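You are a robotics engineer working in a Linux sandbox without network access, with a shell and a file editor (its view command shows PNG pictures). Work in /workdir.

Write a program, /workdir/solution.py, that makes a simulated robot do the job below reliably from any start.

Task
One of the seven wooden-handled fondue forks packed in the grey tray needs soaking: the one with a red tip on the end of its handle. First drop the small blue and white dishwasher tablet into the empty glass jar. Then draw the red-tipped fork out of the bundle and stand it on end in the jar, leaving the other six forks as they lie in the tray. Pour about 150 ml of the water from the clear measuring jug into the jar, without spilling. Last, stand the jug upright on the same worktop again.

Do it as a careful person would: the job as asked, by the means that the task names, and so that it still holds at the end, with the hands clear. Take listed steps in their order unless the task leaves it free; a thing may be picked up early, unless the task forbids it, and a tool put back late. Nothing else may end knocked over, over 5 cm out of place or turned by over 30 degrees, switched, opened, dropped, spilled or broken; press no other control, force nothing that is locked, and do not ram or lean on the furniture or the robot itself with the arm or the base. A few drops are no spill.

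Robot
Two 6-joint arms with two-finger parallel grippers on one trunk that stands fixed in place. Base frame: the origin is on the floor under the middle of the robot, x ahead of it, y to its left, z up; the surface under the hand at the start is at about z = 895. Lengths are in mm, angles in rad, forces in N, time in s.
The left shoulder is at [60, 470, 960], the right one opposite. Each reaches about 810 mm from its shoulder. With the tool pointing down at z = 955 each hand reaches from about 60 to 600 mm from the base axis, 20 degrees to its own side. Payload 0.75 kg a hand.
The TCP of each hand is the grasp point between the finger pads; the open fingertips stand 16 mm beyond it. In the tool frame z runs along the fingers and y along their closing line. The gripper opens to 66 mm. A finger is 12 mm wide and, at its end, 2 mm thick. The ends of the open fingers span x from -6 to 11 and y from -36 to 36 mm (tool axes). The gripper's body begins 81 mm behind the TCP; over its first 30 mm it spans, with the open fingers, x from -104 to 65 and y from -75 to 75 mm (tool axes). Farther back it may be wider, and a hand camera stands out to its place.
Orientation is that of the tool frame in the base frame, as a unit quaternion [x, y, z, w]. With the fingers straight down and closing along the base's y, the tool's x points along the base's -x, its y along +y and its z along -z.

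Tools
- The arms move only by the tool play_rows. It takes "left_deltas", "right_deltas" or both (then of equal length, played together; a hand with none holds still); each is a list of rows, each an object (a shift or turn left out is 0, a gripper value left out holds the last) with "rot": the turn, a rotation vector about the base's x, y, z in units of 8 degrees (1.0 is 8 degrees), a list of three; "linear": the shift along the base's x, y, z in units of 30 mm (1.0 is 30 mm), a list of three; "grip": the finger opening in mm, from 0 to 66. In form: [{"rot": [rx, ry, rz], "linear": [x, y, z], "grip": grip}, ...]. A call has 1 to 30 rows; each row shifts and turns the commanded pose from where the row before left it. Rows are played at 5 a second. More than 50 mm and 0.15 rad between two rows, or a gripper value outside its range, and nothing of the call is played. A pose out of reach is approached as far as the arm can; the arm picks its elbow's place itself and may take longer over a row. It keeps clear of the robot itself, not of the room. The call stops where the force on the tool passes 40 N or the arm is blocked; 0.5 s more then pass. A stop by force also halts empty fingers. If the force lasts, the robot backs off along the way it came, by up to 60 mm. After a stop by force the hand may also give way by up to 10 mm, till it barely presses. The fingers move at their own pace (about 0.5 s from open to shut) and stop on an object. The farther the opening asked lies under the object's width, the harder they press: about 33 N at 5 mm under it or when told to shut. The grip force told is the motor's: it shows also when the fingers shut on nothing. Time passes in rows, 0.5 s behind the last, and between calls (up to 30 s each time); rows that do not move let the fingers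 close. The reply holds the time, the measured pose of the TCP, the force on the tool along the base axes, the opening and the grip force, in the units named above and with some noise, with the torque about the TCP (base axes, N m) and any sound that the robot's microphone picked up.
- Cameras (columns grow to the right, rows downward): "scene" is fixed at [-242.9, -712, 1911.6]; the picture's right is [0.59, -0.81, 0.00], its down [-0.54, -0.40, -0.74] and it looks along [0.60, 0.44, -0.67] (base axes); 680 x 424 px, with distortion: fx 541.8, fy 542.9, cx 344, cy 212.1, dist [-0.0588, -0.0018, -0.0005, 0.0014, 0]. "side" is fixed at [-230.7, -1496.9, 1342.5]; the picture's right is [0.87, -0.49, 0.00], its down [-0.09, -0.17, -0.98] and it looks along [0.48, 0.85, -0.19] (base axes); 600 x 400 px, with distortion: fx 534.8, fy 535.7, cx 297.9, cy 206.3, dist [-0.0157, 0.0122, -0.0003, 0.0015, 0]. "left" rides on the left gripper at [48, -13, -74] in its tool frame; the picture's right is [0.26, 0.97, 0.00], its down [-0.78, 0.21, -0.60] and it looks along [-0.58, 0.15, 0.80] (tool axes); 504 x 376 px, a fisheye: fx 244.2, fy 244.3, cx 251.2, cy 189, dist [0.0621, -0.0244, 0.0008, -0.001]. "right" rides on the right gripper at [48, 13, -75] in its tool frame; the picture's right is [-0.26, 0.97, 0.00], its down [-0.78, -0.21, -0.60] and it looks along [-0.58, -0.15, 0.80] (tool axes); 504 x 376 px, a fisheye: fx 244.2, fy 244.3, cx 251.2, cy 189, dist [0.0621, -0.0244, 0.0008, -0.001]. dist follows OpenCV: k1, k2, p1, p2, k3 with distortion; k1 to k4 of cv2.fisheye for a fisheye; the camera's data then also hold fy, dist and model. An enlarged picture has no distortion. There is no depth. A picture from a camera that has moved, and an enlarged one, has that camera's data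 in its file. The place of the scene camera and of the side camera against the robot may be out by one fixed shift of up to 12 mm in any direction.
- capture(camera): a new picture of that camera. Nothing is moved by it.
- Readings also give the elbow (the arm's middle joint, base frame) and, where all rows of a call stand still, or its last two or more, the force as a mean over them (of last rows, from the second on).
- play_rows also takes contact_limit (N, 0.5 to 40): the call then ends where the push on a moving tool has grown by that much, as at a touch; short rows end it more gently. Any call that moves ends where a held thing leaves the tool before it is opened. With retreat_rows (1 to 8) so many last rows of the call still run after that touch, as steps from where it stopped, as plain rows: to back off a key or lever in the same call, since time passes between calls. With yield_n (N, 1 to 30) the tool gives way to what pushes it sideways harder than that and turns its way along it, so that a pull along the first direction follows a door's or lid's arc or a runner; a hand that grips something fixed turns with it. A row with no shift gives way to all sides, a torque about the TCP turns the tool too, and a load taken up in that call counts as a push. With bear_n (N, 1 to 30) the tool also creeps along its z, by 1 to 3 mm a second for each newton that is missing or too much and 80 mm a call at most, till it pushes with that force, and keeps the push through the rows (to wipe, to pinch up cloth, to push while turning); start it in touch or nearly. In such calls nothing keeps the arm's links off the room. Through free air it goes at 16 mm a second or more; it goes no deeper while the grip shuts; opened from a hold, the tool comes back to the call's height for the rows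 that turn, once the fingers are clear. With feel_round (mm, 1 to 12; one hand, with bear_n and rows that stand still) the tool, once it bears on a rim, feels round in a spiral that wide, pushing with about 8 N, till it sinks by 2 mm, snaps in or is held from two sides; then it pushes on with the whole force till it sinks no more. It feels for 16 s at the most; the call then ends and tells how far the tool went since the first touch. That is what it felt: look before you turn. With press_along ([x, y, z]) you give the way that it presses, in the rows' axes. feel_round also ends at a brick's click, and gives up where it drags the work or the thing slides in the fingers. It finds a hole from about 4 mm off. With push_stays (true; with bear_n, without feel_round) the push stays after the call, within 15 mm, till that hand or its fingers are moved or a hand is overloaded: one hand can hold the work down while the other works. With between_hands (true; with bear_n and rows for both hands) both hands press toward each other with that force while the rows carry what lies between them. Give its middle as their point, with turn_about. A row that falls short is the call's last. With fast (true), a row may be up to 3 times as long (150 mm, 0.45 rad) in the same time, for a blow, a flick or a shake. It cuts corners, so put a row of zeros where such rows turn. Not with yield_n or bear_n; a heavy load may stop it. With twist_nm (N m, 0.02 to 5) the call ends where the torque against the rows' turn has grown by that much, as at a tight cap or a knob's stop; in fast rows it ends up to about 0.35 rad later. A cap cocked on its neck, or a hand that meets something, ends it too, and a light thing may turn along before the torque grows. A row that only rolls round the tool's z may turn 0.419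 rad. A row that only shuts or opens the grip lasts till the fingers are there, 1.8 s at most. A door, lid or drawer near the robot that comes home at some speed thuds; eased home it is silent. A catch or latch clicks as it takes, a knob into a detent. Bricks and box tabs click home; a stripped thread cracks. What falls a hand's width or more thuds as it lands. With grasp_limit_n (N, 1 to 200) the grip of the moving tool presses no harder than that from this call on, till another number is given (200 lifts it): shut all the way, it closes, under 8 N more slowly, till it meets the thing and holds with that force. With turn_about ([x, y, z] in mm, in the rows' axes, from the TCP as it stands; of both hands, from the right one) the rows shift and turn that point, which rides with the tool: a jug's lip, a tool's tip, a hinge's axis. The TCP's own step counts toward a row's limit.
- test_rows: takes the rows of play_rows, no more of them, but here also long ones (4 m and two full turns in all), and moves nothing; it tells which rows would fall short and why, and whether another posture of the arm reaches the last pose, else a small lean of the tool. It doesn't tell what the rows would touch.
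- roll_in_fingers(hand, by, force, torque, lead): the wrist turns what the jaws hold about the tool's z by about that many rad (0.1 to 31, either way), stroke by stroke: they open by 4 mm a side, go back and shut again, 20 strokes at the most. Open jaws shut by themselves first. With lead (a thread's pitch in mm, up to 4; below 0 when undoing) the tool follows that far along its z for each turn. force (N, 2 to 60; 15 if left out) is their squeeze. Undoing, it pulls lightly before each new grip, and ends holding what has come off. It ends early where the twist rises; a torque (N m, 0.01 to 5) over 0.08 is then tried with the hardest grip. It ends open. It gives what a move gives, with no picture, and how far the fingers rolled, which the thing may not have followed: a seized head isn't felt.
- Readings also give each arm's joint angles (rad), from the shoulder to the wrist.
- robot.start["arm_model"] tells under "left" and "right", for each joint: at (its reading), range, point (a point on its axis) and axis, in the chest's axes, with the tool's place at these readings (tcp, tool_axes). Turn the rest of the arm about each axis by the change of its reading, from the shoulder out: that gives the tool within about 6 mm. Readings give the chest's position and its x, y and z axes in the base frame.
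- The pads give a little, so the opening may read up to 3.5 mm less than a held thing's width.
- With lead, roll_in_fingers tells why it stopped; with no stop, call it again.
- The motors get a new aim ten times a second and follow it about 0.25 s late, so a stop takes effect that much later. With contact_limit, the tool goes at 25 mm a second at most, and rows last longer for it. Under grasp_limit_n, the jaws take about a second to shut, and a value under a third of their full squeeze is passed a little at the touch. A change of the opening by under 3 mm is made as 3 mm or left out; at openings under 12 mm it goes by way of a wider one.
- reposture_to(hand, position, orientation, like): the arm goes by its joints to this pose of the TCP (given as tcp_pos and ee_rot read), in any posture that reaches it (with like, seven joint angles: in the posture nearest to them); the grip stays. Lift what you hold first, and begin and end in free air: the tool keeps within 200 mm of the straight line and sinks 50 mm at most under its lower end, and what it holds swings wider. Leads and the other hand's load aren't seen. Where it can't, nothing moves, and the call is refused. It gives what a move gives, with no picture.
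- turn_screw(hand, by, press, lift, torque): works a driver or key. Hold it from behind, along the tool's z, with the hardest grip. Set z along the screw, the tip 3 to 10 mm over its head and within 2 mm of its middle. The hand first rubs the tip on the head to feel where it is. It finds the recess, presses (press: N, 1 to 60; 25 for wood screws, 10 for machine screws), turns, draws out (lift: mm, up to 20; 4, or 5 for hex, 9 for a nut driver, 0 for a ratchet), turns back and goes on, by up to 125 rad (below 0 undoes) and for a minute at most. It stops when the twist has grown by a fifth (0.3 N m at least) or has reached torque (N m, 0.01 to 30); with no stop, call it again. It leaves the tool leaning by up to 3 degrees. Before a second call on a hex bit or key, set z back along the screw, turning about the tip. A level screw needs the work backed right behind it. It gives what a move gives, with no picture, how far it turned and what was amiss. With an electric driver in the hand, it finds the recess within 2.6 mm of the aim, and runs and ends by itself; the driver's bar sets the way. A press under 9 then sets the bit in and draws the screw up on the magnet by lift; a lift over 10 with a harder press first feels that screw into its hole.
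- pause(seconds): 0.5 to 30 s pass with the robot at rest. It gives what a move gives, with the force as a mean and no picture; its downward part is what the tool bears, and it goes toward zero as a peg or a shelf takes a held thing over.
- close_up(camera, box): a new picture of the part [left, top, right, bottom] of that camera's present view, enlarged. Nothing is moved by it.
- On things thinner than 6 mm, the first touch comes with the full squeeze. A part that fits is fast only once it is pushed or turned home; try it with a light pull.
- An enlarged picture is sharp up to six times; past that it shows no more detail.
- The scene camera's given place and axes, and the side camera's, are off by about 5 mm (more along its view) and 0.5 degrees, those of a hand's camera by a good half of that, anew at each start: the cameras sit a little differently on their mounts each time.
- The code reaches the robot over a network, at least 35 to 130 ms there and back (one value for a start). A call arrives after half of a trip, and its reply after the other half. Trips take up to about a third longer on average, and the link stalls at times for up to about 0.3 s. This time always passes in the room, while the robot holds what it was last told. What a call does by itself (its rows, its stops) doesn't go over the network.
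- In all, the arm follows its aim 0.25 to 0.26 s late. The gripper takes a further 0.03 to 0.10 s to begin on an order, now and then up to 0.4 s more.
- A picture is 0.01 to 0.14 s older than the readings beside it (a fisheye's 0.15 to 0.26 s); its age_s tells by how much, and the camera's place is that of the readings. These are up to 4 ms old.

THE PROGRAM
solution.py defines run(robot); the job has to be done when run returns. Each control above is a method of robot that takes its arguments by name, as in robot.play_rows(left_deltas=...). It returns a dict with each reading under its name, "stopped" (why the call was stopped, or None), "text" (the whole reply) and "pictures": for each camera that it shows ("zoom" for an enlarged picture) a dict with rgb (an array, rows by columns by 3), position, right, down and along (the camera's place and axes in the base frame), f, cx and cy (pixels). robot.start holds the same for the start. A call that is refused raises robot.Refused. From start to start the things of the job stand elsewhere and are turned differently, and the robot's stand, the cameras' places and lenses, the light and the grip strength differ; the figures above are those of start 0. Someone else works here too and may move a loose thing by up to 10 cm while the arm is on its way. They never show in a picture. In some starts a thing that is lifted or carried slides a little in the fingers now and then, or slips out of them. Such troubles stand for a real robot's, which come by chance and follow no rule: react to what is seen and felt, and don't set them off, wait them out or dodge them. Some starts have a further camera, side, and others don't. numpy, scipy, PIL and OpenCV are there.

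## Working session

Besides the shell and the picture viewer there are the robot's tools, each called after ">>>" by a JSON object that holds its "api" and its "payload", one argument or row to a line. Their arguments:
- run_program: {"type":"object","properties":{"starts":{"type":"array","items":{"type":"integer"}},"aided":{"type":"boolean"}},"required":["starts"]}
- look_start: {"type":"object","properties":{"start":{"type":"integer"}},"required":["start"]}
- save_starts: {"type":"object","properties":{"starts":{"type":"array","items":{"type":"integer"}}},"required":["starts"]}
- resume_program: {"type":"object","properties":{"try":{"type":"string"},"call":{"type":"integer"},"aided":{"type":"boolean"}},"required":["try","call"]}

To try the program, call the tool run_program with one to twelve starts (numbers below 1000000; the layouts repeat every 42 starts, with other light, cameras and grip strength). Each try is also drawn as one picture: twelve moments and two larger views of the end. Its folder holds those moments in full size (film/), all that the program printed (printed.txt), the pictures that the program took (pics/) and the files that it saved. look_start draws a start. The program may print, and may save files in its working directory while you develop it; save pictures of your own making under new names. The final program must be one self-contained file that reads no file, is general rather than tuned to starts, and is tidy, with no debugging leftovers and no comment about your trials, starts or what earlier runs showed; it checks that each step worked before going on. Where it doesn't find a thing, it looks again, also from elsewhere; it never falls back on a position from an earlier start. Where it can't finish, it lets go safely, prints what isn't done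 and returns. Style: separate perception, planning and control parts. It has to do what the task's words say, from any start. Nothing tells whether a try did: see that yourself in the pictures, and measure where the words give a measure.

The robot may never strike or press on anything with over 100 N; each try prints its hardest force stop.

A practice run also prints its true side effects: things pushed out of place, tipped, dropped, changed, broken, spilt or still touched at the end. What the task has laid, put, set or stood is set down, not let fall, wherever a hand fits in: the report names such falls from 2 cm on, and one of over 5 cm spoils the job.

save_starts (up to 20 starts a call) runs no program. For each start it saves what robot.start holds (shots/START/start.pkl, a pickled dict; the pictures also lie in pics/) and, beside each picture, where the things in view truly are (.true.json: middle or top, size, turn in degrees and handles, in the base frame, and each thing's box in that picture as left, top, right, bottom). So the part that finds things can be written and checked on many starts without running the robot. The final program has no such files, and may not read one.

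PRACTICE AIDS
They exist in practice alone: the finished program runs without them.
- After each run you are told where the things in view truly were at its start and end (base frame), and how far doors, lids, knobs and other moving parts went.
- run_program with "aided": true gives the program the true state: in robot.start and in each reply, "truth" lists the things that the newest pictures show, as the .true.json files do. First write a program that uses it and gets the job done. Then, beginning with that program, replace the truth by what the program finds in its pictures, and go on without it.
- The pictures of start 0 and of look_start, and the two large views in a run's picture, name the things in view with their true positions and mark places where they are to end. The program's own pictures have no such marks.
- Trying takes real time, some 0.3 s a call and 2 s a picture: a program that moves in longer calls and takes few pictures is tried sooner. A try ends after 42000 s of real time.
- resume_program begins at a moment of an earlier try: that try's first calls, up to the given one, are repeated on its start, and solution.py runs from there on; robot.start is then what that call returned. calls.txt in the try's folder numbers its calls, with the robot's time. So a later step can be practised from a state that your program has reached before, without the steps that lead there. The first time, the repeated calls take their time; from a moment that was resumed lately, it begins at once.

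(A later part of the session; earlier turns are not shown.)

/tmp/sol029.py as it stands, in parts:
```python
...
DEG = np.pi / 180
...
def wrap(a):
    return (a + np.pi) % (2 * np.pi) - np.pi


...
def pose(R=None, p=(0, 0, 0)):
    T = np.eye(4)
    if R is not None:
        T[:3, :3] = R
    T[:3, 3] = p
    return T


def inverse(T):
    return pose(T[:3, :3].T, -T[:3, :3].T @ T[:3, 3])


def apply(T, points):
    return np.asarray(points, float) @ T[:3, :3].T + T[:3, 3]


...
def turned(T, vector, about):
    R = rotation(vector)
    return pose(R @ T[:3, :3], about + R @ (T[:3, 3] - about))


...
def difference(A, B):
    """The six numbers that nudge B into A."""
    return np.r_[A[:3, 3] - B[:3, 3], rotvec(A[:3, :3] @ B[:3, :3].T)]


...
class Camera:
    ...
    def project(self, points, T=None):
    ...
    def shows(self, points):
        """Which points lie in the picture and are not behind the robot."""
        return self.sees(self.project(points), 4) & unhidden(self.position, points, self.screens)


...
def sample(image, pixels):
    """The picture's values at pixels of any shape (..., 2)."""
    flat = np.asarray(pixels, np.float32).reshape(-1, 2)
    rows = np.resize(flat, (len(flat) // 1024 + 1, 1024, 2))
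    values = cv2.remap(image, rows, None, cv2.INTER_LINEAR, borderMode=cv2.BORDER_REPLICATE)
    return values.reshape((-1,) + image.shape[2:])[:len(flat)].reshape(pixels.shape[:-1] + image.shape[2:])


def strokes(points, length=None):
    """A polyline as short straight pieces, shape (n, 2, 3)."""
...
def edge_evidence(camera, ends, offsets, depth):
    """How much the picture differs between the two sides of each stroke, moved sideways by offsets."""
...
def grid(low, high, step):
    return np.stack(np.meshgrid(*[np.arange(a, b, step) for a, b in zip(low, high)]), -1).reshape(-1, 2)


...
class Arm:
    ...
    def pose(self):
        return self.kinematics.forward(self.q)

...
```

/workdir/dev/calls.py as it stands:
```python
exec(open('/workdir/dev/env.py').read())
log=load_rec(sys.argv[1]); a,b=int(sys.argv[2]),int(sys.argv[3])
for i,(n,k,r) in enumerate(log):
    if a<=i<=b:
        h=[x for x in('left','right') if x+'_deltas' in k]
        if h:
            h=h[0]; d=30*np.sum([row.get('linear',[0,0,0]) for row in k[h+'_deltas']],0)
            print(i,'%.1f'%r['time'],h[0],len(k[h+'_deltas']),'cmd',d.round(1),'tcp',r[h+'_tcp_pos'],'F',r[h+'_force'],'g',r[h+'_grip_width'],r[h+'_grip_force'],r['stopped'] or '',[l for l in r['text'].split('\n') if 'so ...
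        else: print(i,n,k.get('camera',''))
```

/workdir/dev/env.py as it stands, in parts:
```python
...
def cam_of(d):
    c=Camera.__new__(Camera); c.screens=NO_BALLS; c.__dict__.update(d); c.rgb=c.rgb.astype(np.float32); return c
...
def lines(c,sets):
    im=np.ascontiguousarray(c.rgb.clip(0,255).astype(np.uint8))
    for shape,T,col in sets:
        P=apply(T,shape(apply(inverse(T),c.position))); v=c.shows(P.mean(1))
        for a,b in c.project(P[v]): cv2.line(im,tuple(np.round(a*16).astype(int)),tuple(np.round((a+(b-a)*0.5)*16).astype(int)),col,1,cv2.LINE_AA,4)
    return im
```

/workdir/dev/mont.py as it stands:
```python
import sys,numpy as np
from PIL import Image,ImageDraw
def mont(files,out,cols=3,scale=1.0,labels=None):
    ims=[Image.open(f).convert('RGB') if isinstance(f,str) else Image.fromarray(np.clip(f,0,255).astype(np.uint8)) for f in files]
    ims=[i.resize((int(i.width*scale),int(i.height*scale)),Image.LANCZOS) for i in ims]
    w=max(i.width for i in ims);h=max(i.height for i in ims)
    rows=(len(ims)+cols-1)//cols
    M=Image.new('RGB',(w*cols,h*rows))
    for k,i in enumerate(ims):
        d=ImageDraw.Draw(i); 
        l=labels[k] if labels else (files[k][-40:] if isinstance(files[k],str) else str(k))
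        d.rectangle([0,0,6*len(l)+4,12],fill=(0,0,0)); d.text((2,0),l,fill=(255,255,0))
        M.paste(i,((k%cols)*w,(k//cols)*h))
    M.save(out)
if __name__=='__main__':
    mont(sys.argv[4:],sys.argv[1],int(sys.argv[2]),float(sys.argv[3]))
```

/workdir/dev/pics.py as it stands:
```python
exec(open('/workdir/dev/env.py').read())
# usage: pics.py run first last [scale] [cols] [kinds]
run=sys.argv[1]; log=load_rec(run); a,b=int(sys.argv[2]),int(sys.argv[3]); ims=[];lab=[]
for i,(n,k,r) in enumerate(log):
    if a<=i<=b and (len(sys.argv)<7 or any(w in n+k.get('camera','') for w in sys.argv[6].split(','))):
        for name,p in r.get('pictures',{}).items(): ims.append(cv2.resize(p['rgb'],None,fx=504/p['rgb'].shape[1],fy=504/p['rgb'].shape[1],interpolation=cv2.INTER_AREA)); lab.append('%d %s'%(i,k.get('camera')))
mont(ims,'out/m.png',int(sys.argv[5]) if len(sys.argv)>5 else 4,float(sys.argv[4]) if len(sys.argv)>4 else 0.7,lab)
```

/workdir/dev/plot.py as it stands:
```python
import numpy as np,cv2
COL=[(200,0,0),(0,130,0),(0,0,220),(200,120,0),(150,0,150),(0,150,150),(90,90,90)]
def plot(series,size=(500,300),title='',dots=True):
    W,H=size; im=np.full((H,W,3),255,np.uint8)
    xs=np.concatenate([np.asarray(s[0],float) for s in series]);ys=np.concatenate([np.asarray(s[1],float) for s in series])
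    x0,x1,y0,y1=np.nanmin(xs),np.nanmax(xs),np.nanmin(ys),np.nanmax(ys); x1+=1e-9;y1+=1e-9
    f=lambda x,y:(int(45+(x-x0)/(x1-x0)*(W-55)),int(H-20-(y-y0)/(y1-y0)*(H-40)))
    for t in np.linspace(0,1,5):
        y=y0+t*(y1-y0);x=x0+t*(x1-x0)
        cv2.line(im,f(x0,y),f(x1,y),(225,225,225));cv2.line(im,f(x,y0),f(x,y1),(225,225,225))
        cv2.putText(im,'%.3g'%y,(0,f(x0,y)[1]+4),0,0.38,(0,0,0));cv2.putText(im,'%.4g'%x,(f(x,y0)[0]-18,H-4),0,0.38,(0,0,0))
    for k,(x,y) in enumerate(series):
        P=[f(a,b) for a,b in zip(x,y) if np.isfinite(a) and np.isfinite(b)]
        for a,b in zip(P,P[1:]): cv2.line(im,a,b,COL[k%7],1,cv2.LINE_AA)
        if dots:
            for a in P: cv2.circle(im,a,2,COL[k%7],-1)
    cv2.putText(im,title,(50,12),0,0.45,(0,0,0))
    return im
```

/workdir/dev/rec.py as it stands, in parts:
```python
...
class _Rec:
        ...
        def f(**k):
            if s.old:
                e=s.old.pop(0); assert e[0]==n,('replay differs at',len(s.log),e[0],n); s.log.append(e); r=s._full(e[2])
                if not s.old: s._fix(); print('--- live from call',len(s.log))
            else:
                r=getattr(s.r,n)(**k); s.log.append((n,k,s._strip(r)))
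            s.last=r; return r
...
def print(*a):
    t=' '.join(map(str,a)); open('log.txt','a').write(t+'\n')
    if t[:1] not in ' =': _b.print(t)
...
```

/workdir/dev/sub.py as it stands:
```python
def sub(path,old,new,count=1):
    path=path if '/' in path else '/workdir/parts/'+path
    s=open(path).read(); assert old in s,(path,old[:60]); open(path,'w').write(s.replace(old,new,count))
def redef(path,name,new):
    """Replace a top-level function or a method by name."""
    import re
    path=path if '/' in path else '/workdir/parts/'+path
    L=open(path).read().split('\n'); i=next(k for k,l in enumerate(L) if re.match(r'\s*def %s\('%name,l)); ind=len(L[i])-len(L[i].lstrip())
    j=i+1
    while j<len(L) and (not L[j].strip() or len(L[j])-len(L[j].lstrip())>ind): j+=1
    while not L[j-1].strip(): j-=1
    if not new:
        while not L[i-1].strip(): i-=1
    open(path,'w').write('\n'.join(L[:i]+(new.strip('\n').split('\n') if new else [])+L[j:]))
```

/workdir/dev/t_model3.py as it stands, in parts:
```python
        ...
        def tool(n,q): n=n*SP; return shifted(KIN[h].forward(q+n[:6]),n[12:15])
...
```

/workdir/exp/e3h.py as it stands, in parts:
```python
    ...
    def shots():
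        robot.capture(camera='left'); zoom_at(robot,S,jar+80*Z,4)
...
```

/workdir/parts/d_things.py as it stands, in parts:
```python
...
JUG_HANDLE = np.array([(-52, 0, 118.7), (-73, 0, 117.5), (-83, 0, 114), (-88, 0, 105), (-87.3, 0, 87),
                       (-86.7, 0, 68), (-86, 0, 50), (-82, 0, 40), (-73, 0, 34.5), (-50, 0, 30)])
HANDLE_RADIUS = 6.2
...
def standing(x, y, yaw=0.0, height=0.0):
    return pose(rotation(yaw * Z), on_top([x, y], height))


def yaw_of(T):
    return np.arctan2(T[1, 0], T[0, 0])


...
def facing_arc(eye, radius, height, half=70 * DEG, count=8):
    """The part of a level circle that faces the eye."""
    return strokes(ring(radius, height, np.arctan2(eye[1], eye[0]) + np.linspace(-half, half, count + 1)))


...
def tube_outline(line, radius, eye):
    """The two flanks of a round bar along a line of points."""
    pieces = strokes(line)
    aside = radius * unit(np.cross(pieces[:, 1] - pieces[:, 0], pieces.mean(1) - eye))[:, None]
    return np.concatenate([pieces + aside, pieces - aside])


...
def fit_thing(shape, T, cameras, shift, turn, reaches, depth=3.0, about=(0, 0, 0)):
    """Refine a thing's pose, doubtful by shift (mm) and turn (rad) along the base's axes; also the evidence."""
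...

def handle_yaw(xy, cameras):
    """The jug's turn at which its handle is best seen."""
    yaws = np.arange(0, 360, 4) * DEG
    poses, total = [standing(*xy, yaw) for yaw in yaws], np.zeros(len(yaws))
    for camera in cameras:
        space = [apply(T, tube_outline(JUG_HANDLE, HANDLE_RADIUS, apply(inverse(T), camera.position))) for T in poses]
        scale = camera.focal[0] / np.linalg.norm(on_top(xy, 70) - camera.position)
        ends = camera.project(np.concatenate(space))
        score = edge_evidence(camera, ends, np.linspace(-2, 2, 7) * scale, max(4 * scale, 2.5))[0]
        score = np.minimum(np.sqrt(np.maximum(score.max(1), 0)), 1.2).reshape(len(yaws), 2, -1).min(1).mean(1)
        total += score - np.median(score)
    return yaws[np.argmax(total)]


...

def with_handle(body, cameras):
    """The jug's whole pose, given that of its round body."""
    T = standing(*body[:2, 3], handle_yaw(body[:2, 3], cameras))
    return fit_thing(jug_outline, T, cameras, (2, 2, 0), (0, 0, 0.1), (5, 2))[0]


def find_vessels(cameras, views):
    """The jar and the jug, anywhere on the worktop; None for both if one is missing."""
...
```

```bash
cd /workdir && export OMP_NUM_THREADS=1 && python3 - <<'E'
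import sys; sys.path.insert(0,'dev')
from sub import *
redef('d_things.py','handle_yaw','''
def handle_evidence(camera, jugs):
    """For each of some poses of the jug in one place: how well a pale bar with two edges shows where its handle would be."""
    eye = apply(inverse(jugs[0]), camera.position)
    wall = apply(jugs[0], np.concatenate([facing_arc(eye, 46, height).mean(1) for height in (80, 100, 120)]))
    if camera.shows(wall).sum() < 4:
        return np.zeros(len(jugs))
    pale = np.median(sample(camera.rgb, camera.project(wall[camera.shows(wall)])), 0)
    flanks = np.array([apply(T, tube_outline(JUG_HANDLE, HANDLE_RADIUS, apply(inverse(T), camera.position))) for T in jugs])
    scale = camera.focal[0] / np.linalg.norm(eye - 70 * Z)
    edges = edge_evidence(camera, camera.project(flanks.reshape(-1, 2, 3)), np.linspace(-2, 2, 7) * scale, max(4 * scale, 2.5))[0]
    edges = np.minimum(np.sqrt(np.maximum(edges.max(1), 0)), 1.2).reshape(len(jugs), 2, -1).min(1)
    pieces = strokes(JUG_HANDLE)
    bar = np.array([apply(T, np.linspace(pieces[:, 0], pieces[:, 1], 7, axis=1)[:, 1:-1]) for T in jugs])
    colour = sample(camera.rgb, camera.project(bar)) / pale
    milky = np.clip((colour.min(-1) - np.ptp(colour, axis=-1) - 0.55) / 0.2, -1, 1).mean(-1)
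    shown = camera.shows(bar.mean(2).reshape(-1, 3)).reshape(milky.shape)
    return (milky * np.where(milky > 0, edges, 0.5) * shown).mean(1)
''')
redef('d_things.py','with_handle','''
def with_handle(body, cameras):
    """The jug's whole pose, given that of its round body."""
    jugs = [standing(*body[:2, 3], yaw) for yaw in np.arange(0, 360, 4) * DEG]
    T = jugs[np.argmax(np.sum([handle_evidence(camera, jugs) for camera in cameras], 0))]
    return fit_thing(jug_outline, T, cameras, (2, 2, 0), (0, 0, 0.1), (5, 2))[0]
''')
E
cat > dev/t_yaw.py <<'E'
exec(open('/workdir/dev/env.py').read())
for d in pickle.load(open('out/looks.pkl','rb')):
    cams=[cam_of(dict(c,rgb=cv2.imdecode(c['rgb'],1))) for c in d['cams']]
    print(round(wrap(yaw_of(with_handle(d['jug'],cams))-yaw_of(d['jug']))/DEG),end=' ')
E
python3 dev/t_yaw.py; echo; cat runs/029_start1053/printed.txt | cut -c1-300 | head -30; ls runs/029_start1053; head -30 runs/029_start1053/log.txt | cut -c1-150
```

```text
0 0 0 0 0 0 0 0 0 0 0 0 0 0 0 0 1 3 1 2 0 0 0 0 0 0 0 
While dropping the tablet into the jar: the tablet has been moved.
While dropping the tablet into the jar: the left arm was stopped: stopped in row 12 (left hand): the held thing left the tool; the commanded pose is now the measured one.
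While dropping the tablet into the jar: the tablet is out of reach.
While dropping the tablet into the jar: the tablet is out of reach.
While dropping the tablet into the jar: the tablet is out of reach.
While dropping the tablet into the jar: the tablet is out of reach.
Given up: dropping the tablet into the jar did not succeed. Not done: dropping the tablet into the jar; standing the fork in the jar; pouring the water.
calls.txt
film
film.png
log.txt
pics
printed.txt
rec.pkl
shots.pkl
solution.py
      tablet shares [0.0, 0.0, 0.0, 0.0, 0.0, 0.12, 0.0, 0.0, 0.0]
      standing votes 0.0 14
      levels [44.0, 42.9, 45.2, 45.9]
   found [[295.0, 118.0], [320.0, 30.0], [477.0, 43.0], [486.0, -140.0]] -81 in jar False False water 213
== drop_tablet [27]
While dropping the tablet into the jar: the tablet has been moved.
   at [32]
      tablet shares [0.0, 0.0, 0.0, 0.0, 0.0, 0.0, 0.83, 0.0, 0.0, 0.0]
      standing votes 0.0 14
      levels [44.1, 43.0, 45.0, 44.2]
   found [[387.0, 108.0], [319.0, 30.0], [478.0, 43.0], [486.0, -141.0]] -81 in jar False False water 211
== drop_tablet [69]
   tablet left 26.0 [-4.3  0.9]
   tablet left 26.0 [ 3.4 -3.4]
      opening [25.5, 25.5, 25.0]
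While dropping the tablet into the jar: the left arm was stopped: stopped in row 12 (left hand): the held thing left the tool; the commanded pose is n
   at [88]
      tablet shares [0.0, 0.0, 0.0, 0.0, 0.0, 0.0, 0.17, 0.0, 0.0, 0.0]
      standing votes 0.0 14
      levels [44.1, 42.9, 44.7, 44.4]
   found [[347.0, -202.0], [319.0, 30.0], [477.0, 43.0], [486.0, -140.0]] -81 in jar False False water 211
== drop_tablet [128]
While dropping the tablet into the jar: the tablet is out of reach.
   at [128]
      tablet shares [0.0, 0.0, 0.0, 0.0, 0.0, 0.0, 0.08, 0.0, 0.0, 0.0]
      standing votes 0.0 14
      levels [44.2, 42.6, 44.9, 43.7]
   found [[347.0, -202.0], [320.0, 30.0], [477.0, 43.0], [486.0, -141.0]] -81 in jar False False water 210
== drop_tablet [164]
While dropping the tablet into the jar: the tablet is out of reach.
```

```bash
cd /workdir && export OMP_NUM_THREADS=1 && python3 dev/calls.py 029_start1053 68 90 | cut -c1-220; python3 dev/pics.py 029_start1053 68 90 0.75 4
```

```text
68 155.6 l 28 cmd [-222.1  552.6   35.8] tcp [171.7, 700.2, 1180.5] F [5.9, 10.7, 11.7] g 66.0 0.0  
69 176.9 l 27 cmd [ 214.1 -585.6 -179.9] tcp [385.9, 112.2, 1004.7] F [2.7, -0.9, 5.5] g 42.0 0.0  
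70 179.1 l 8 cmd [-18.1  19.3 -20.3] tcp [366.2, 129.5, 968.7] F [12.5, -12.5, 1.7] g 42.0 0.1  
71 pause 
72 capture left
73 close_up left
74 181.6 l 2 cmd [  1.    0.7 -16.1] tcp [365.6, 129.9, 964.1] F [5.7, -3.7, 6.1] g 42.0 0.0  
75 183.5 l 6 cmd [ 6.9 -6.6 -6.2] tcp [368.3, 127.0, 955.8] F [-8.6, 10.1, -0.6] g 42.0 0.0  
76 185.3 l 6 cmd [  5.6  -4.2 -10.1] tcp [373.9, 124.1, 945.6] F [-11.1, 10.1, -0.6] g 42.0 0.0  
77 187.1 l 6 cmd [ 3.5 -4.6 -8.2] tcp [378.2, 118.9, 937.0] F [-10.7, 11.6, -0.4] g 42.0 0.1  
78 pause 
79 capture left
80 close_up left
81 189.6 l 2 cmd [ 1.5 -3.6 -2.5] tcp [382.4, 115.9, 934.9] F [-9.5, 13.0, -2.1] g 42.0 0.1  
82 191.4 l 6 cmd [ 4.6 -5.7 -9.9] tcp [385.5, 110.3, 925.3] F [-10.9, 11.6, -0.3] g 42.0 0.2  
83 193.2 l 6 cmd [ 5.7 -1.1 -8.7] tcp [390.6, 108.8, 916.6] F [-9.2, 9.9, 0.7] g 42.0 0.0  
84 195.1 l 2 cmd [0 0 0] tcp [391.1, 108.4, 916.8] F [-10.1, 10.9, 0.3] g 25.5 12.3  
85 197.3 l 8 cmd [-3.5 -0.5 38.1] tcp [388.8, 108.7, 936.5] F [-0.4, 1.6, -10.8] g 25.5 12.1  
86 199.9 l 10 cmd [-0.5  4.1 66.1] tcp [389.0, 108.7, 1001.9] F [-1.7, -0.3, -10.0] g 25.0 15.4  
87 203.1 l 21 cmd [ 93.4 -63.4  66.8] tcp [381.5, 7.3, 1148.0] F [13.1, -16.5, 6.3] g 8.6 0.1 stopped in row 12 (left hand): the held thing left the tool; the commanded pose is now the measured one ['heard: thud']
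88 pause 
89 pause 
90 206.3 l 2 cmd [0 0 0] tcp [380.2, 7.4, 1148.2] F [9.3, -11.2, 3.8] g 0.0 25.8  
```

View /workdir/out/m.png

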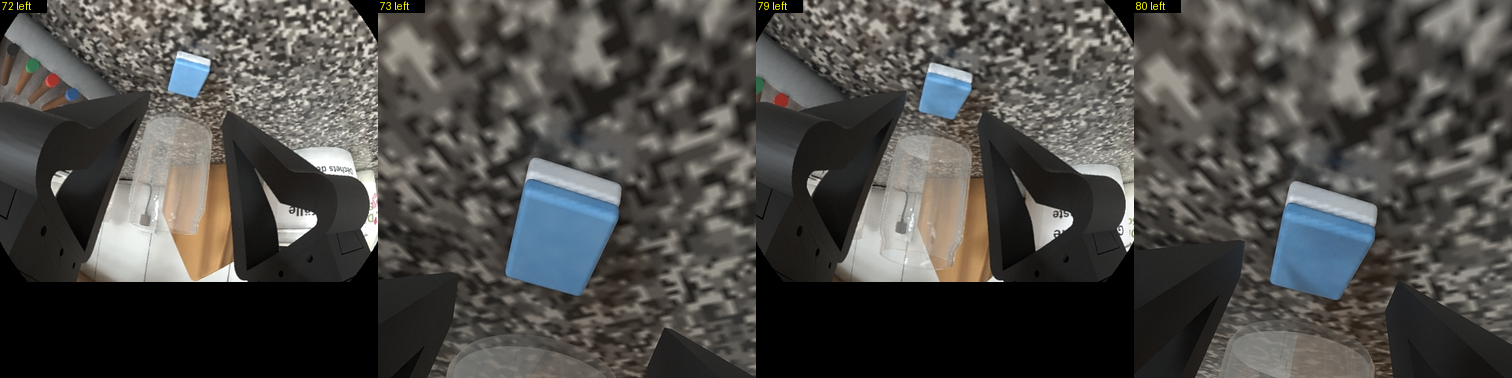

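```bash
cd /workdir && sed -n 82,90p runs/029_start1053/calls.txt | cut -c1-150; cat > solution.py <<'E'
import pickle
def run(robot):
    log=pickle.load(open('/workdir/runs/029_start1053/rec.pkl','rb'))
    def look():
        robot.pause(seconds=0.5); robot.capture(camera='left'); robot.close_up(camera='left',box=[170,60,330,220])
    look()
    for i in (85,86):
        r=robot.play_rows(**log[i][1]); print(r['left_grip_width'],r['left_grip_force'],r['stopped']); look()
    rows=log[87][1]['left_deltas']
    for a in range(0,len(rows),5):
        r=robot.play_rows(left_deltas=rows[a:a+5]); print(r['left_tcp_pos'],r['left_grip_width'],r['left_grip_force'],r['stopped']); look()
        if r['stopped']: break
E
```

```text
82 191.4 s play_rows
83 193.2 s play_rows
84 195.1 s play_rows
85 197.3 s play_rows
86 199.9 s play_rows
87 203.1 s play_rows
88 204.2 s pause
89 205.3 s pause
90 206.3 s play_rows
```

>>> {"api": "resume_program", "payload": {
  "try": "029_start1053",
  "call": 84
}}

```text
start 1053: the program ran to its end; ended at 218 s after 31 calls; force stops 0; side effects: tablet is still touched; picture: runs/030_start1053/film.png
truly, at the start (base frame, mm): dishwasher tablet middle [297.0, 117.0, 902.0], turned -129.0 degrees; empty jar middle [477.0, 44.0, 957.0], turned -172.0 degrees; fondue fork middle [320.0, -94.0, 916.0], turned -90.0 degrees; empty jar top [477.0, 44.0, 901.0], turned -172.0 degrees; measuring jug middle [481.0, -117.0, 965.0], turned -81.0 degrees; right worktop top [430.0, -300.0, 895.0], turned -90.0 degrees; fondue fork middle [299.0, -94.0, 916.0], turned -90.0 degrees; fondue fork middle [341.0, -94.0, 916.0], turned -90.0 degrees; thermometer button middle [316.0, -632.0, 917.0], slid to -0.0 (shut 0.0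, open 5.0); probe thermometer middle [352.0, -731.0, 904.0], turned -160.0 degrees; kettle switch middle [553.0, -488.0, 933.0], turned to 0.0 degrees (shut 0.0, open 14.0); kettle lid middle [651.0, -435.0, 1110.0], turned to -0.0 degrees (shut 0.0, open 82.0); tap spout middle [605.0, 640.0, 1033.0], turned to 0.0 degrees (shut -25.0, open 55.0); kettle middle [650.0, -463.0, 1009.0], turned -90.0 degrees; top utensil drawer middle [445.0, -555.0, 796.0], slid to 0.0 (shut 0.0, open 410.0); kettle base middle [650.0, -432.0, 906.0], turned -90.0 degrees
truly, at the end (base frame, mm): dishwasher tablet middle [483.0, 39.0, 1061.0], turned -135.0 degrees; empty jar middle [477.0, 44.0, 957.0], turned -172.0 degrees; fondue fork middle [320.0, -94.0, 916.0], turned -90.0 degrees; empty jar top [477.0, 44.0, 901.0], turned -172.0 degrees; measuring jug middle [481.0, -117.0, 965.0], turned -81.0 degrees; right worktop top [430.0, -300.0, 895.0], turned -90.0 degrees; fondue fork middle [299.0, -94.0, 916.0], turned -90.0 degrees; fondue fork middle [341.0, -94.0, 916.0], turned -90.0 degrees; wooden block middle [660.0, 15.0, 1005.0], turned -90.0 degrees; fondue fork middle [383.0, -94.0, 916.0], turned -90.0 degrees; fondue fork middle [362.0, -94.0, 916.0], turned -90.0 degrees; fondue fork middle [278.0, -94.0, 916.0], turned -90.0 degrees; fork tray middle [320.0, -97.0, 910.0], turned 0.0 degrees; compost bucket middle [655.0, 215.0, 963.0], turned -90.0 degrees; top cutlery drawer middle [445.0, 25.0, 796.0], slid to 0.0 (shut 0.0, open 410.0); fondue fork middle [257.0, -94.0, 916.0], turned -90.0 degrees
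truly, parts that move: thermometer button slides from 0 (shut) to 5 (open) mm: -0 at the start, -0 to -0 on the way, -0 at the end; kettle switch turns from 0 (shut) to 14 (open) degrees: 0 at the start, 0 to 0 on the way, 0 at the end; kettle lid turns from 0 (shut) to 82 (open) degrees: -0 at the start, -0 to -0 on the way, -0 at the end; tap spout turns from -25 (shut) to 55 (open) degrees: 0 at the start, 0 to 0 on the way, 0 at the end; top utensil drawer slides from 0 (shut) to 410 (open) mm: 0 at the start, 0 to 0 on the way, 0 at the end; cooker front left knob turns from 180 (shut) to 0 (open) degrees: 180 at the start, 180 to 180 on the way, 180 at the end; kitchen tap lever turns from 0 (shut) to 32 (open) degrees: -0 at the start, -0 to -0 on the way, -0 at the end; top cutlery drawer slides from 0 (shut) to 410 (open) mm: 0 at the start, 0 to 0 on the way, 0 at the end
25.5 12.5 None
25.5 12.1 None
[384.9, 63.0, 1058.3] 25.5 12.0 None
[371.4, 11.8, 1154.6] 25.0 15.3 None
[431.5, 21.3, 1118.8] 25.0 15.5 None
[480.4, 44.7, 1084.8] 25.0 14.9 None
[480.8, 44.7, 1085.1] 25.0 15.3 None
```

```bash
cd /workdir && ls runs/030_start1053/pics | tr '\n' ' '; python3 - <<'E'
import sys,glob,cv2; sys.path.insert(0,'dev')
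from mont import mont
fs=sorted(glob.glob('runs/030_start1053/pics/*.png')+glob.glob('runs/030_start1053/pics/*.jpg')); fs=[f for f in fs if 'zoom' in f]
mont([cv2.resize(cv2.imread(f)[...,::-1],(380,380)) for f in fs],'out/m.png',4,1,[f.split('/')[-1] for f in fs])
E
```

```text
106_left.json 106_left.png 107_zoom.json 107_zoom.png 111_left.json 111_left.png 112_zoom.json 112_zoom.png 115_left.json 115_left.png 116_zoom.json 116_zoom.png 119_left.json 119_left.png 120_zoom.json 120_zoom.png 124_left.json 124_left.png 125_zoom.json 125_zoom.png 128_left.json 128_left.png 129_zoom.json 129_zoom.png 132_left.json 132_left.png 133_zoom.json 133_zoom.png 136_left.json 136_left.png 137_zoom.json 137_zoom.png 
```

View /workdir/out/m.png

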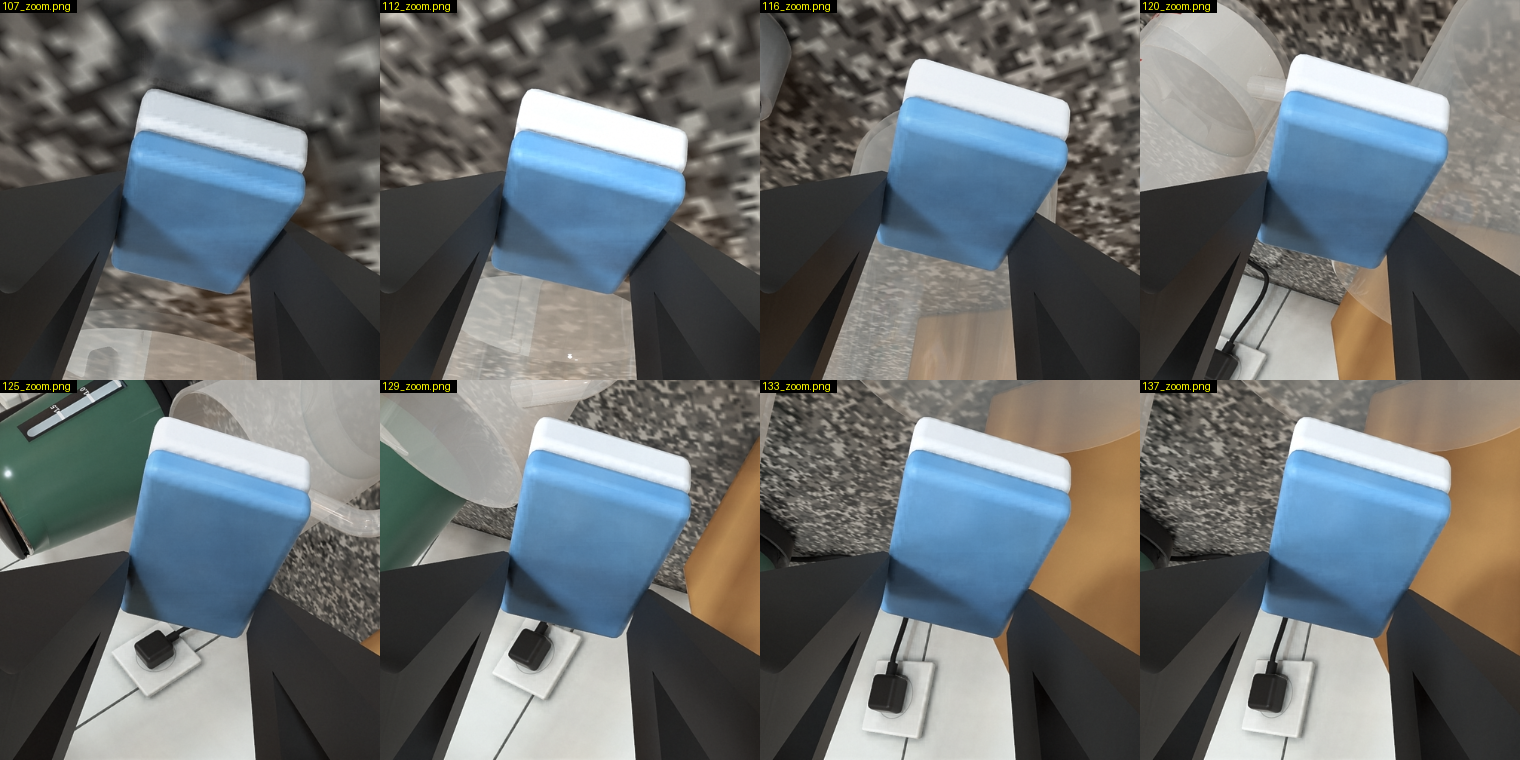

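```bash
cd /workdir && cat > solution.py <<'E'
import pickle
def run(robot):
    log=pickle.load(open('/workdir/runs/029_start1053/rec.pkl','rb'))
    def look():
        robot.capture(camera='left'); robot.close_up(camera='left',box=[170,60,330,220])
    r=robot.play_rows(left_deltas=[{'grip':0.0},{}],grasp_limit_n=200.0); print(r['left_grip_width'],r['left_grip_force'],r['stopped'])
    look()
    for i in (85,86):
        r=robot.play_rows(**log[i][1]); print(r['time'],r['left_grip_width'],r['left_grip_force'],r['stopped']); look()
    rows=log[87][1]['left_deltas']
    for a in range(0,len(rows),5):
        r=robot.play_rows(left_deltas=rows[a:a+5]); print(r['time'],r['left_tcp_pos'],r['left_grip_width'],r['left_grip_force'],r['stopped']); look()
        if r['stopped']: break
E
cat > dev/zooms.py <<'E'
import sys,glob,cv2; sys.path.insert(0,'/workdir/dev')
from mont import mont
fs=sorted(f for f in glob.glob('runs/%s/pics/*.png'%sys.argv[1]) if (sys.argv[2] if len(sys.argv)>2 else 'zoom') in f)
mont([cv2.resize(cv2.imread(f)[...,::-1],(300,300)) for f in fs],'out/m.png',4,1,[f.split('/')[-1] for f in fs])
E
```

```text
(no output)
```

>>> {"api": "resume_program", "payload": {
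  "try": "029_start1053",
  "call": 83
}}

```text
start 1053: the program ran to its end; ended at 209 s after 24 calls; force stops 0; side effects: tablet is still touched; picture: runs/031_start1053/film.png
truly, at the start (base frame, mm): dishwasher tablet middle [297.0, 117.0, 902.0], turned -129.0 degrees; empty jar middle [477.0, 44.0, 957.0], turned -172.0 degrees; fondue fork middle [320.0, -94.0, 916.0], turned -90.0 degrees; empty jar top [477.0, 44.0, 901.0], turned -172.0 degrees; measuring jug middle [481.0, -117.0, 965.0], turned -81.0 degrees; right worktop top [430.0, -300.0, 895.0], turned -90.0 degrees; fondue fork middle [299.0, -94.0, 916.0], turned -90.0 degrees; fondue fork middle [341.0, -94.0, 916.0], turned -90.0 degrees; thermometer button middle [316.0, -632.0, 917.0], slid to -0.0 (shut 0.0, open 5.0); probe thermometer middle [352.0, -731.0, 904.0], turned -160.0 degrees; kettle switch middle [553.0, -488.0, 933.0], turned to 0.0 degrees (shut 0.0, open 14.0); kettle lid middle [651.0, -435.0, 1110.0], turned to -0.0 degrees (shut 0.0, open 82.0); tap spout middle [605.0, 640.0, 1033.0], turned to 0.0 degrees (shut -25.0, open 55.0); kettle middle [650.0, -463.0, 1009.0], turned -90.0 degrees; top utensil drawer middle [445.0, -555.0, 796.0], slid to 0.0 (shut 0.0, open 410.0); kettle base middle [650.0, -432.0, 906.0], turned -90.0 degrees
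truly, at the end (base frame, mm): dishwasher tablet middle [482.0, 40.0, 1066.0], turned -135.0 degrees; empty jar middle [477.0, 44.0, 957.0], turned -172.0 degrees; fondue fork middle [320.0, -94.0, 916.0], turned -90.0 degrees; empty jar top [477.0, 44.0, 901.0], turned -172.0 degrees; measuring jug middle [481.0, -117.0, 965.0], turned -81.0 degrees; right worktop top [430.0, -300.0, 895.0], turned -90.0 degrees; fondue fork middle [299.0, -94.0, 916.0], turned -90.0 degrees; fondue fork middle [341.0, -94.0, 916.0], turned -90.0 degrees; wooden block middle [660.0, 15.0, 1005.0], turned -90.0 degrees; fondue fork middle [383.0, -94.0, 916.0], turned -90.0 degrees; fondue fork middle [362.0, -94.0, 916.0], turned -90.0 degrees; fondue fork middle [278.0, -94.0, 916.0], turned -90.0 degrees; fork tray middle [320.0, -97.0, 910.0], turned 0.0 degrees; compost bucket middle [655.0, 215.0, 963.0], turned -90.0 degrees; fondue fork middle [257.0, -94.0, 916.0], turned -90.0 degrees; top cutlery drawer middle [445.0, 25.0, 796.0], slid to 0.0 (shut 0.0, open 410.0)
truly, parts that move: thermometer button slides from 0 (shut) to 5 (open) mm: -0 at the start, -0 to -0 on the way, -0 at the end; kettle switch turns from 0 (shut) to 14 (open) degrees: 0 at the start, 0 to 0 on the way, 0 at the end; kettle lid turns from 0 (shut) to 82 (open) degrees: -0 at the start, -0 to -0 on the way, -0 at the end; tap spout turns from -25 (shut) to 55 (open) degrees: 0 at the start, 0 to 0 on the way, 0 at the end; top utensil drawer slides from 0 (shut) to 410 (open) mm: 0 at the start, 0 to 0 on the way, 0 at the end; cooker front left knob turns from 180 (shut) to 0 (open) degrees: 180 at the start, 180 to 180 on the way, 180 at the end; kitchen tap lever turns from 0 (shut) to 32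 (open) degrees: -0 at the start, -0 to -0 on the way, -0 at the end; top cutlery drawer slides from 0 (shut) to 410 (open) mm: 0 at the start, 0 to 0 on the way, 0 at the end
25.1 32.8 None
196.9 25.1 33.2 None
199.8 25.1 33.5 None
201.6 [384.8, 62.8, 1058.4] 25.1 32.4 None
203.4 [372.3, 12.3, 1154.6] 25.1 32.6 None
205.4 [431.7, 21.4, 1118.8] 25.1 33.2 None
207.2 [480.1, 44.1, 1084.9] 25.1 32.6 None
208.3 [480.4, 44.2, 1085.0] 25.1 32.7 None
```

```bash
cd /workdir && python3 dev/zooms.py 031_start1053
```

```text
(no output)
```

View /workdir/out/m.png

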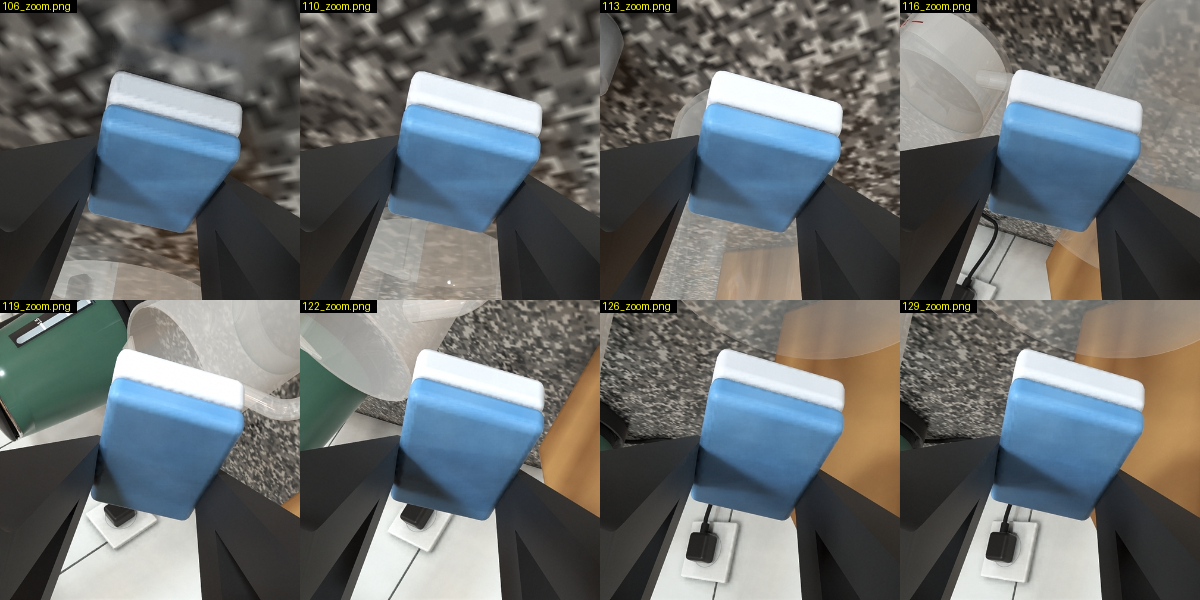

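```bash
cd /workdir && export OMP_NUM_THREADS=1; for r in runs/029_*; do echo $r $(grep -E "held|opening" $r/log.txt | sed 's/  */ /g; s/opening//; s/held//' | tr '\n' ';' | cut -c1-620); done
```

```text
runs/029_start1050 [25.5, 25.5, 25.5]; [9.0, 9.0, 9.0]; [[1.3, -0.2, 3.1], [1.8, 4.4, 3.0]]; [6.0, 4.9, 4.9]; 1.1 1 [-7 7 2 3 1 4] tilt 2.7; [8.2, 8.0, 8.0]; 1.17 1 [-4 -3 -3 0 2 -1] tilt 7.4; 1.37 1 [-1 1 -1 -1 0 1] tilt 1.6; 1.21 1 [ 1 -1 2 0 0 0] tilt 29.7; 1.14 1 [ 1 -1 0 0 -1 2] tilt 50.3; 1.05 99 [ 1 0 0 0 0 -2] tilt 59.6; 1.36 1 [-1 2 1 0 1 1] tilt 0.9;
runs/029_start1051 [25.4, 25.4, 25.4]; [8.9, 8.9, 8.9]; [[2.0, 1.1, -4.0], [0.4, 0.7, -4.0]]; [7.2, 4.3, 4.3]; 0.98 99 [-98 38 43 28 23 55] tilt 35.8;
runs/029_start1053 [25.5, 25.5, 25.0];While dropping the tablet into the jar: the left arm was stopped: stopped in row 12 (left hand): the thing left the tool; the commanded pose is now the measured one.;
runs/029_start1054 [25.6, 25.6, 25.6]; [8.8, 8.8, 8.8]; [[-0.2, 0.8, 0.6], [-0.7, 1.5, 0.6]]; [5.6, 5.5, 5.5]; 1.29 1 [-5 -2 4 -2 3 -3] tilt 2.2; [7.4, 7.2, 7.2]; 1.1 1 [-3 -5 -1 -1 0 -2] tilt 4.6; 1.23 1 [-2 2 -7 -1 2 1] tilt 1.4; 1.01 99 [ 3 44 -7 50 2 -24] tilt 50.2;
runs/029_start1057 [25.5, 25.5, 25.5]; [8.9, 8.9, 8.9]; [[1.0, 2.1, -2.1], [2.5, -0.8, -2.1]]; [4.4, 4.4, 4.4]; 1.07 99 [-7 10 6 6 3 3] tilt 1.9; [11.5, 11.5, 11.5]; 1.17 99 [-1 17 8 -2 -3 11] tilt 2.7; 1.26 1 [-2 2 -3 -1 3 0] tilt 2.3; 1.22 1 [ 0 -1 -1 0 -1 0] tilt 28.2; 1.25 1 [ 0 1 1 1 0 -1] tilt 51.9; 1.26 1 [ 0 -1 0 -1 0 -3] tilt 59.2; 1.36 1 [ 3 -2 -2 0 0 -5] tilt 0.3;
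runs/029_start1058 [25.5, 25.5, 25.5]; [8.7, 8.7, 8.7]; [[-0.9, -0.7, -1.0], [-1.7, -1.7, -1.0]]; [7.4, 7.1, 7.1]; 1.13 1 [-3 3 -1 1 1 0] tilt 6.2; [7.6, 7.4, 8.1]; 1.13 1 [-2 6 -4 4 2 -3] tilt 7.5; 1.43 1 [-2 -5 -5 0 0 0] tilt 0.9; 1.16 1 [0 1 4 0 0 1] tilt 29.5; 1.23 1 [0 1 0 0 0 0] tilt 49.7; 1.29 1 [ 0 1 0 1 0 -1] tilt 57.4; 1.36 1 [ 2 -2 2 1 -1 -1] tilt 0.8;
runs/029_start1061 [25.6, 25.6, 25.6]; [8.8, 8.8, 8.8]; [[-3.1, 1.9, -2.0], [-0.5, 3.3, -2.0]]; [11.5, 11.3, 11.4]; 1.07 99 [-5 23 -3 0 1 15] tilt 7.2; [8.3, 8.1, 8.1]; 1.35 1 [-3 3 -3 1 2 1] tilt 7.2; [8.2, 8.0, 8.0]; 1.16 1 [-4 4 -4 3 3 0] tilt 8.3; 1.29 1 [-4 6 2 3 1 -1] tilt 3.3; 1.31 1 [-1 -2 -4 0 0 0] tilt 29.8; 1.26 1 [ 1 0 -1 0 0 0] tilt 49.9; 1.24 1 [ 0 0 0 0 0 -1] tilt 58.3; [8.3, 8.1, 8.1]; 1.16 1 [-3 1 -1 0 2 1] tilt 6.7; 1.31 1 [-5 4 4 1 1 1] tilt 0.8; 1.23 1 [-1 -1 -4 0 0 0] tilt 29.8; 1.29 1 [ 2 0 -1 0 -1 0] tilt 49.3; 1.17 1 [ 0 0 -1 0 0 2] tilt 58.0; 1.29 1 [-1 0 4 0 0 -2] tilt 2.6;
runs/029_start1068 [25.7, 25.7, 25.7];
```

```bash
cd /workdir && export OMP_NUM_THREADS=1 && cat > dev/t_held.py <<'E'
exec(open('/workdir/dev/env.py').read())
ims=[];lab=[]
for run in sys.argv[1:]:
    S=pickle.load(open(f'runs/{run}/shots.pkl','rb'))
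    for k,s in enumerate(S):
        if s['fn']!='look_at_jug': continue
        cams=[cam_of(d) for d in s['cams'][-1:]+S[k+1]['cams']]; L=s['load']; exp=L['tool']@inverse(L['grasp']); tool=L['tool']
        def fit(T): return fit_thing(jug_outline,T,cams,2.5,0.08,(10,5,2),about=apply(inverse(exp),tool[:3,3]))[::-1]
        fits=[fit(exp)]
        def odd(T):
            G=difference(inverse(T)@tool,inverse(exp)@tool); return np.linalg.norm(G[:3]),np.linalg.norm(G[3:])/DEG
        o='%s %d local %.2f (%.0f mm %.0f deg)'%(run[-4:],s['i'],fits[0][0],*odd(fits[0][1]))
        if fits[0][0]<1.1:
            for a,b in grid([-30,-30],[31,31],15)*DEG:
                T=turned(exp,b*tool[:3,1],tool[:3,3])
                fits+=[fit(turned(T@pose(p=-sl*Z),a*T[:3,2],tool[:3,3])) for sl in(0,18)]
            fs=sorted(fits,key=lambda f:-f[0]); o+=' | '+' '.join('%.2f(%.0f,%.0f)'%(e,*odd(T)) for e,T in fs[:5])
            b=max(fits,key=lambda f:f[0]-0.003*odd(f[1])[0]-0.004*odd(f[1])[1])
            for c in cams: ims.append(cv2.resize(lines(c,[(jug_outline,fits[0][1],(255,0,0)),(jug_outline,b[1],(0,255,0))]),(int(330*c.size[0]/c.size[1]),330),interpolation=cv2.INTER_AREA)); lab.append('%s %d'%(run[-4:],s['i']))
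        print(o,flush=True)
mont(ims,'out/m.png',4,0.75,lab)
E
timeout 570 python3 dev/t_held.py 029_start1050 029_start1051 029_start1054 029_start1061
```

```text
1050 205 local 1.10 (1 mm 5 deg)
1050 277 local 1.17 (1 mm 3 deg)
1050 288 local 1.37 (2 mm 1 deg)
1050 293 local 1.21 (3 mm 0 deg)
1050 299 local 1.14 (3 mm 2 deg)
1050 305 local 1.05 (3 mm 2 deg) | 1.05(3,2) 1.05(3,2) 0.92(8,9) 0.92(4,12) 0.91(9,5)
1050 318 local 1.36 (2 mm 1 deg)
1051 202 local 0.72 (7 mm 7 deg) | 0.92(19,21) 0.90(9,16) 0.88(23,14) 0.87(10,41) 0.85(10,32)
1054 214 local 1.29 (3 mm 4 deg)
1054 528 local 1.10 (4 mm 2 deg)
1054 540 local 1.23 (5 mm 2 deg)
1054 545 local 0.99 (7 mm 4 deg) | 0.99(18,20) 0.99(7,4) 0.99(7,4) 0.98(13,32) 0.96(4,12)
1061 218 local 0.67 (9 mm 5 deg) | 1.03(4,16) 0.85(8,16) 0.84(4,27) 0.83(6,16) 0.83(11,21)
1061 288 local 1.35 (1 mm 3 deg)
1061 365 local 1.16 (0 mm 4 deg)
1061 376 local 1.29 (5 mm 4 deg)
1061 381 local 1.31 (5 mm 0 deg)
1061 387 local 1.26 (2 mm 1 deg)
1061 393 local 1.24 (1 mm 1 deg)
1061 479 local 1.16 (2 mm 2 deg)
1061 490 local 1.31 (6 mm 2 deg)
1061 495 local 1.23 (4 mm 1 deg)
1061 501 local 1.29 (3 mm 1 deg)
1061 507 local 1.17 (3 mm 2 deg)
1061 520 local 1.29 (5 mm 2 deg)
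```

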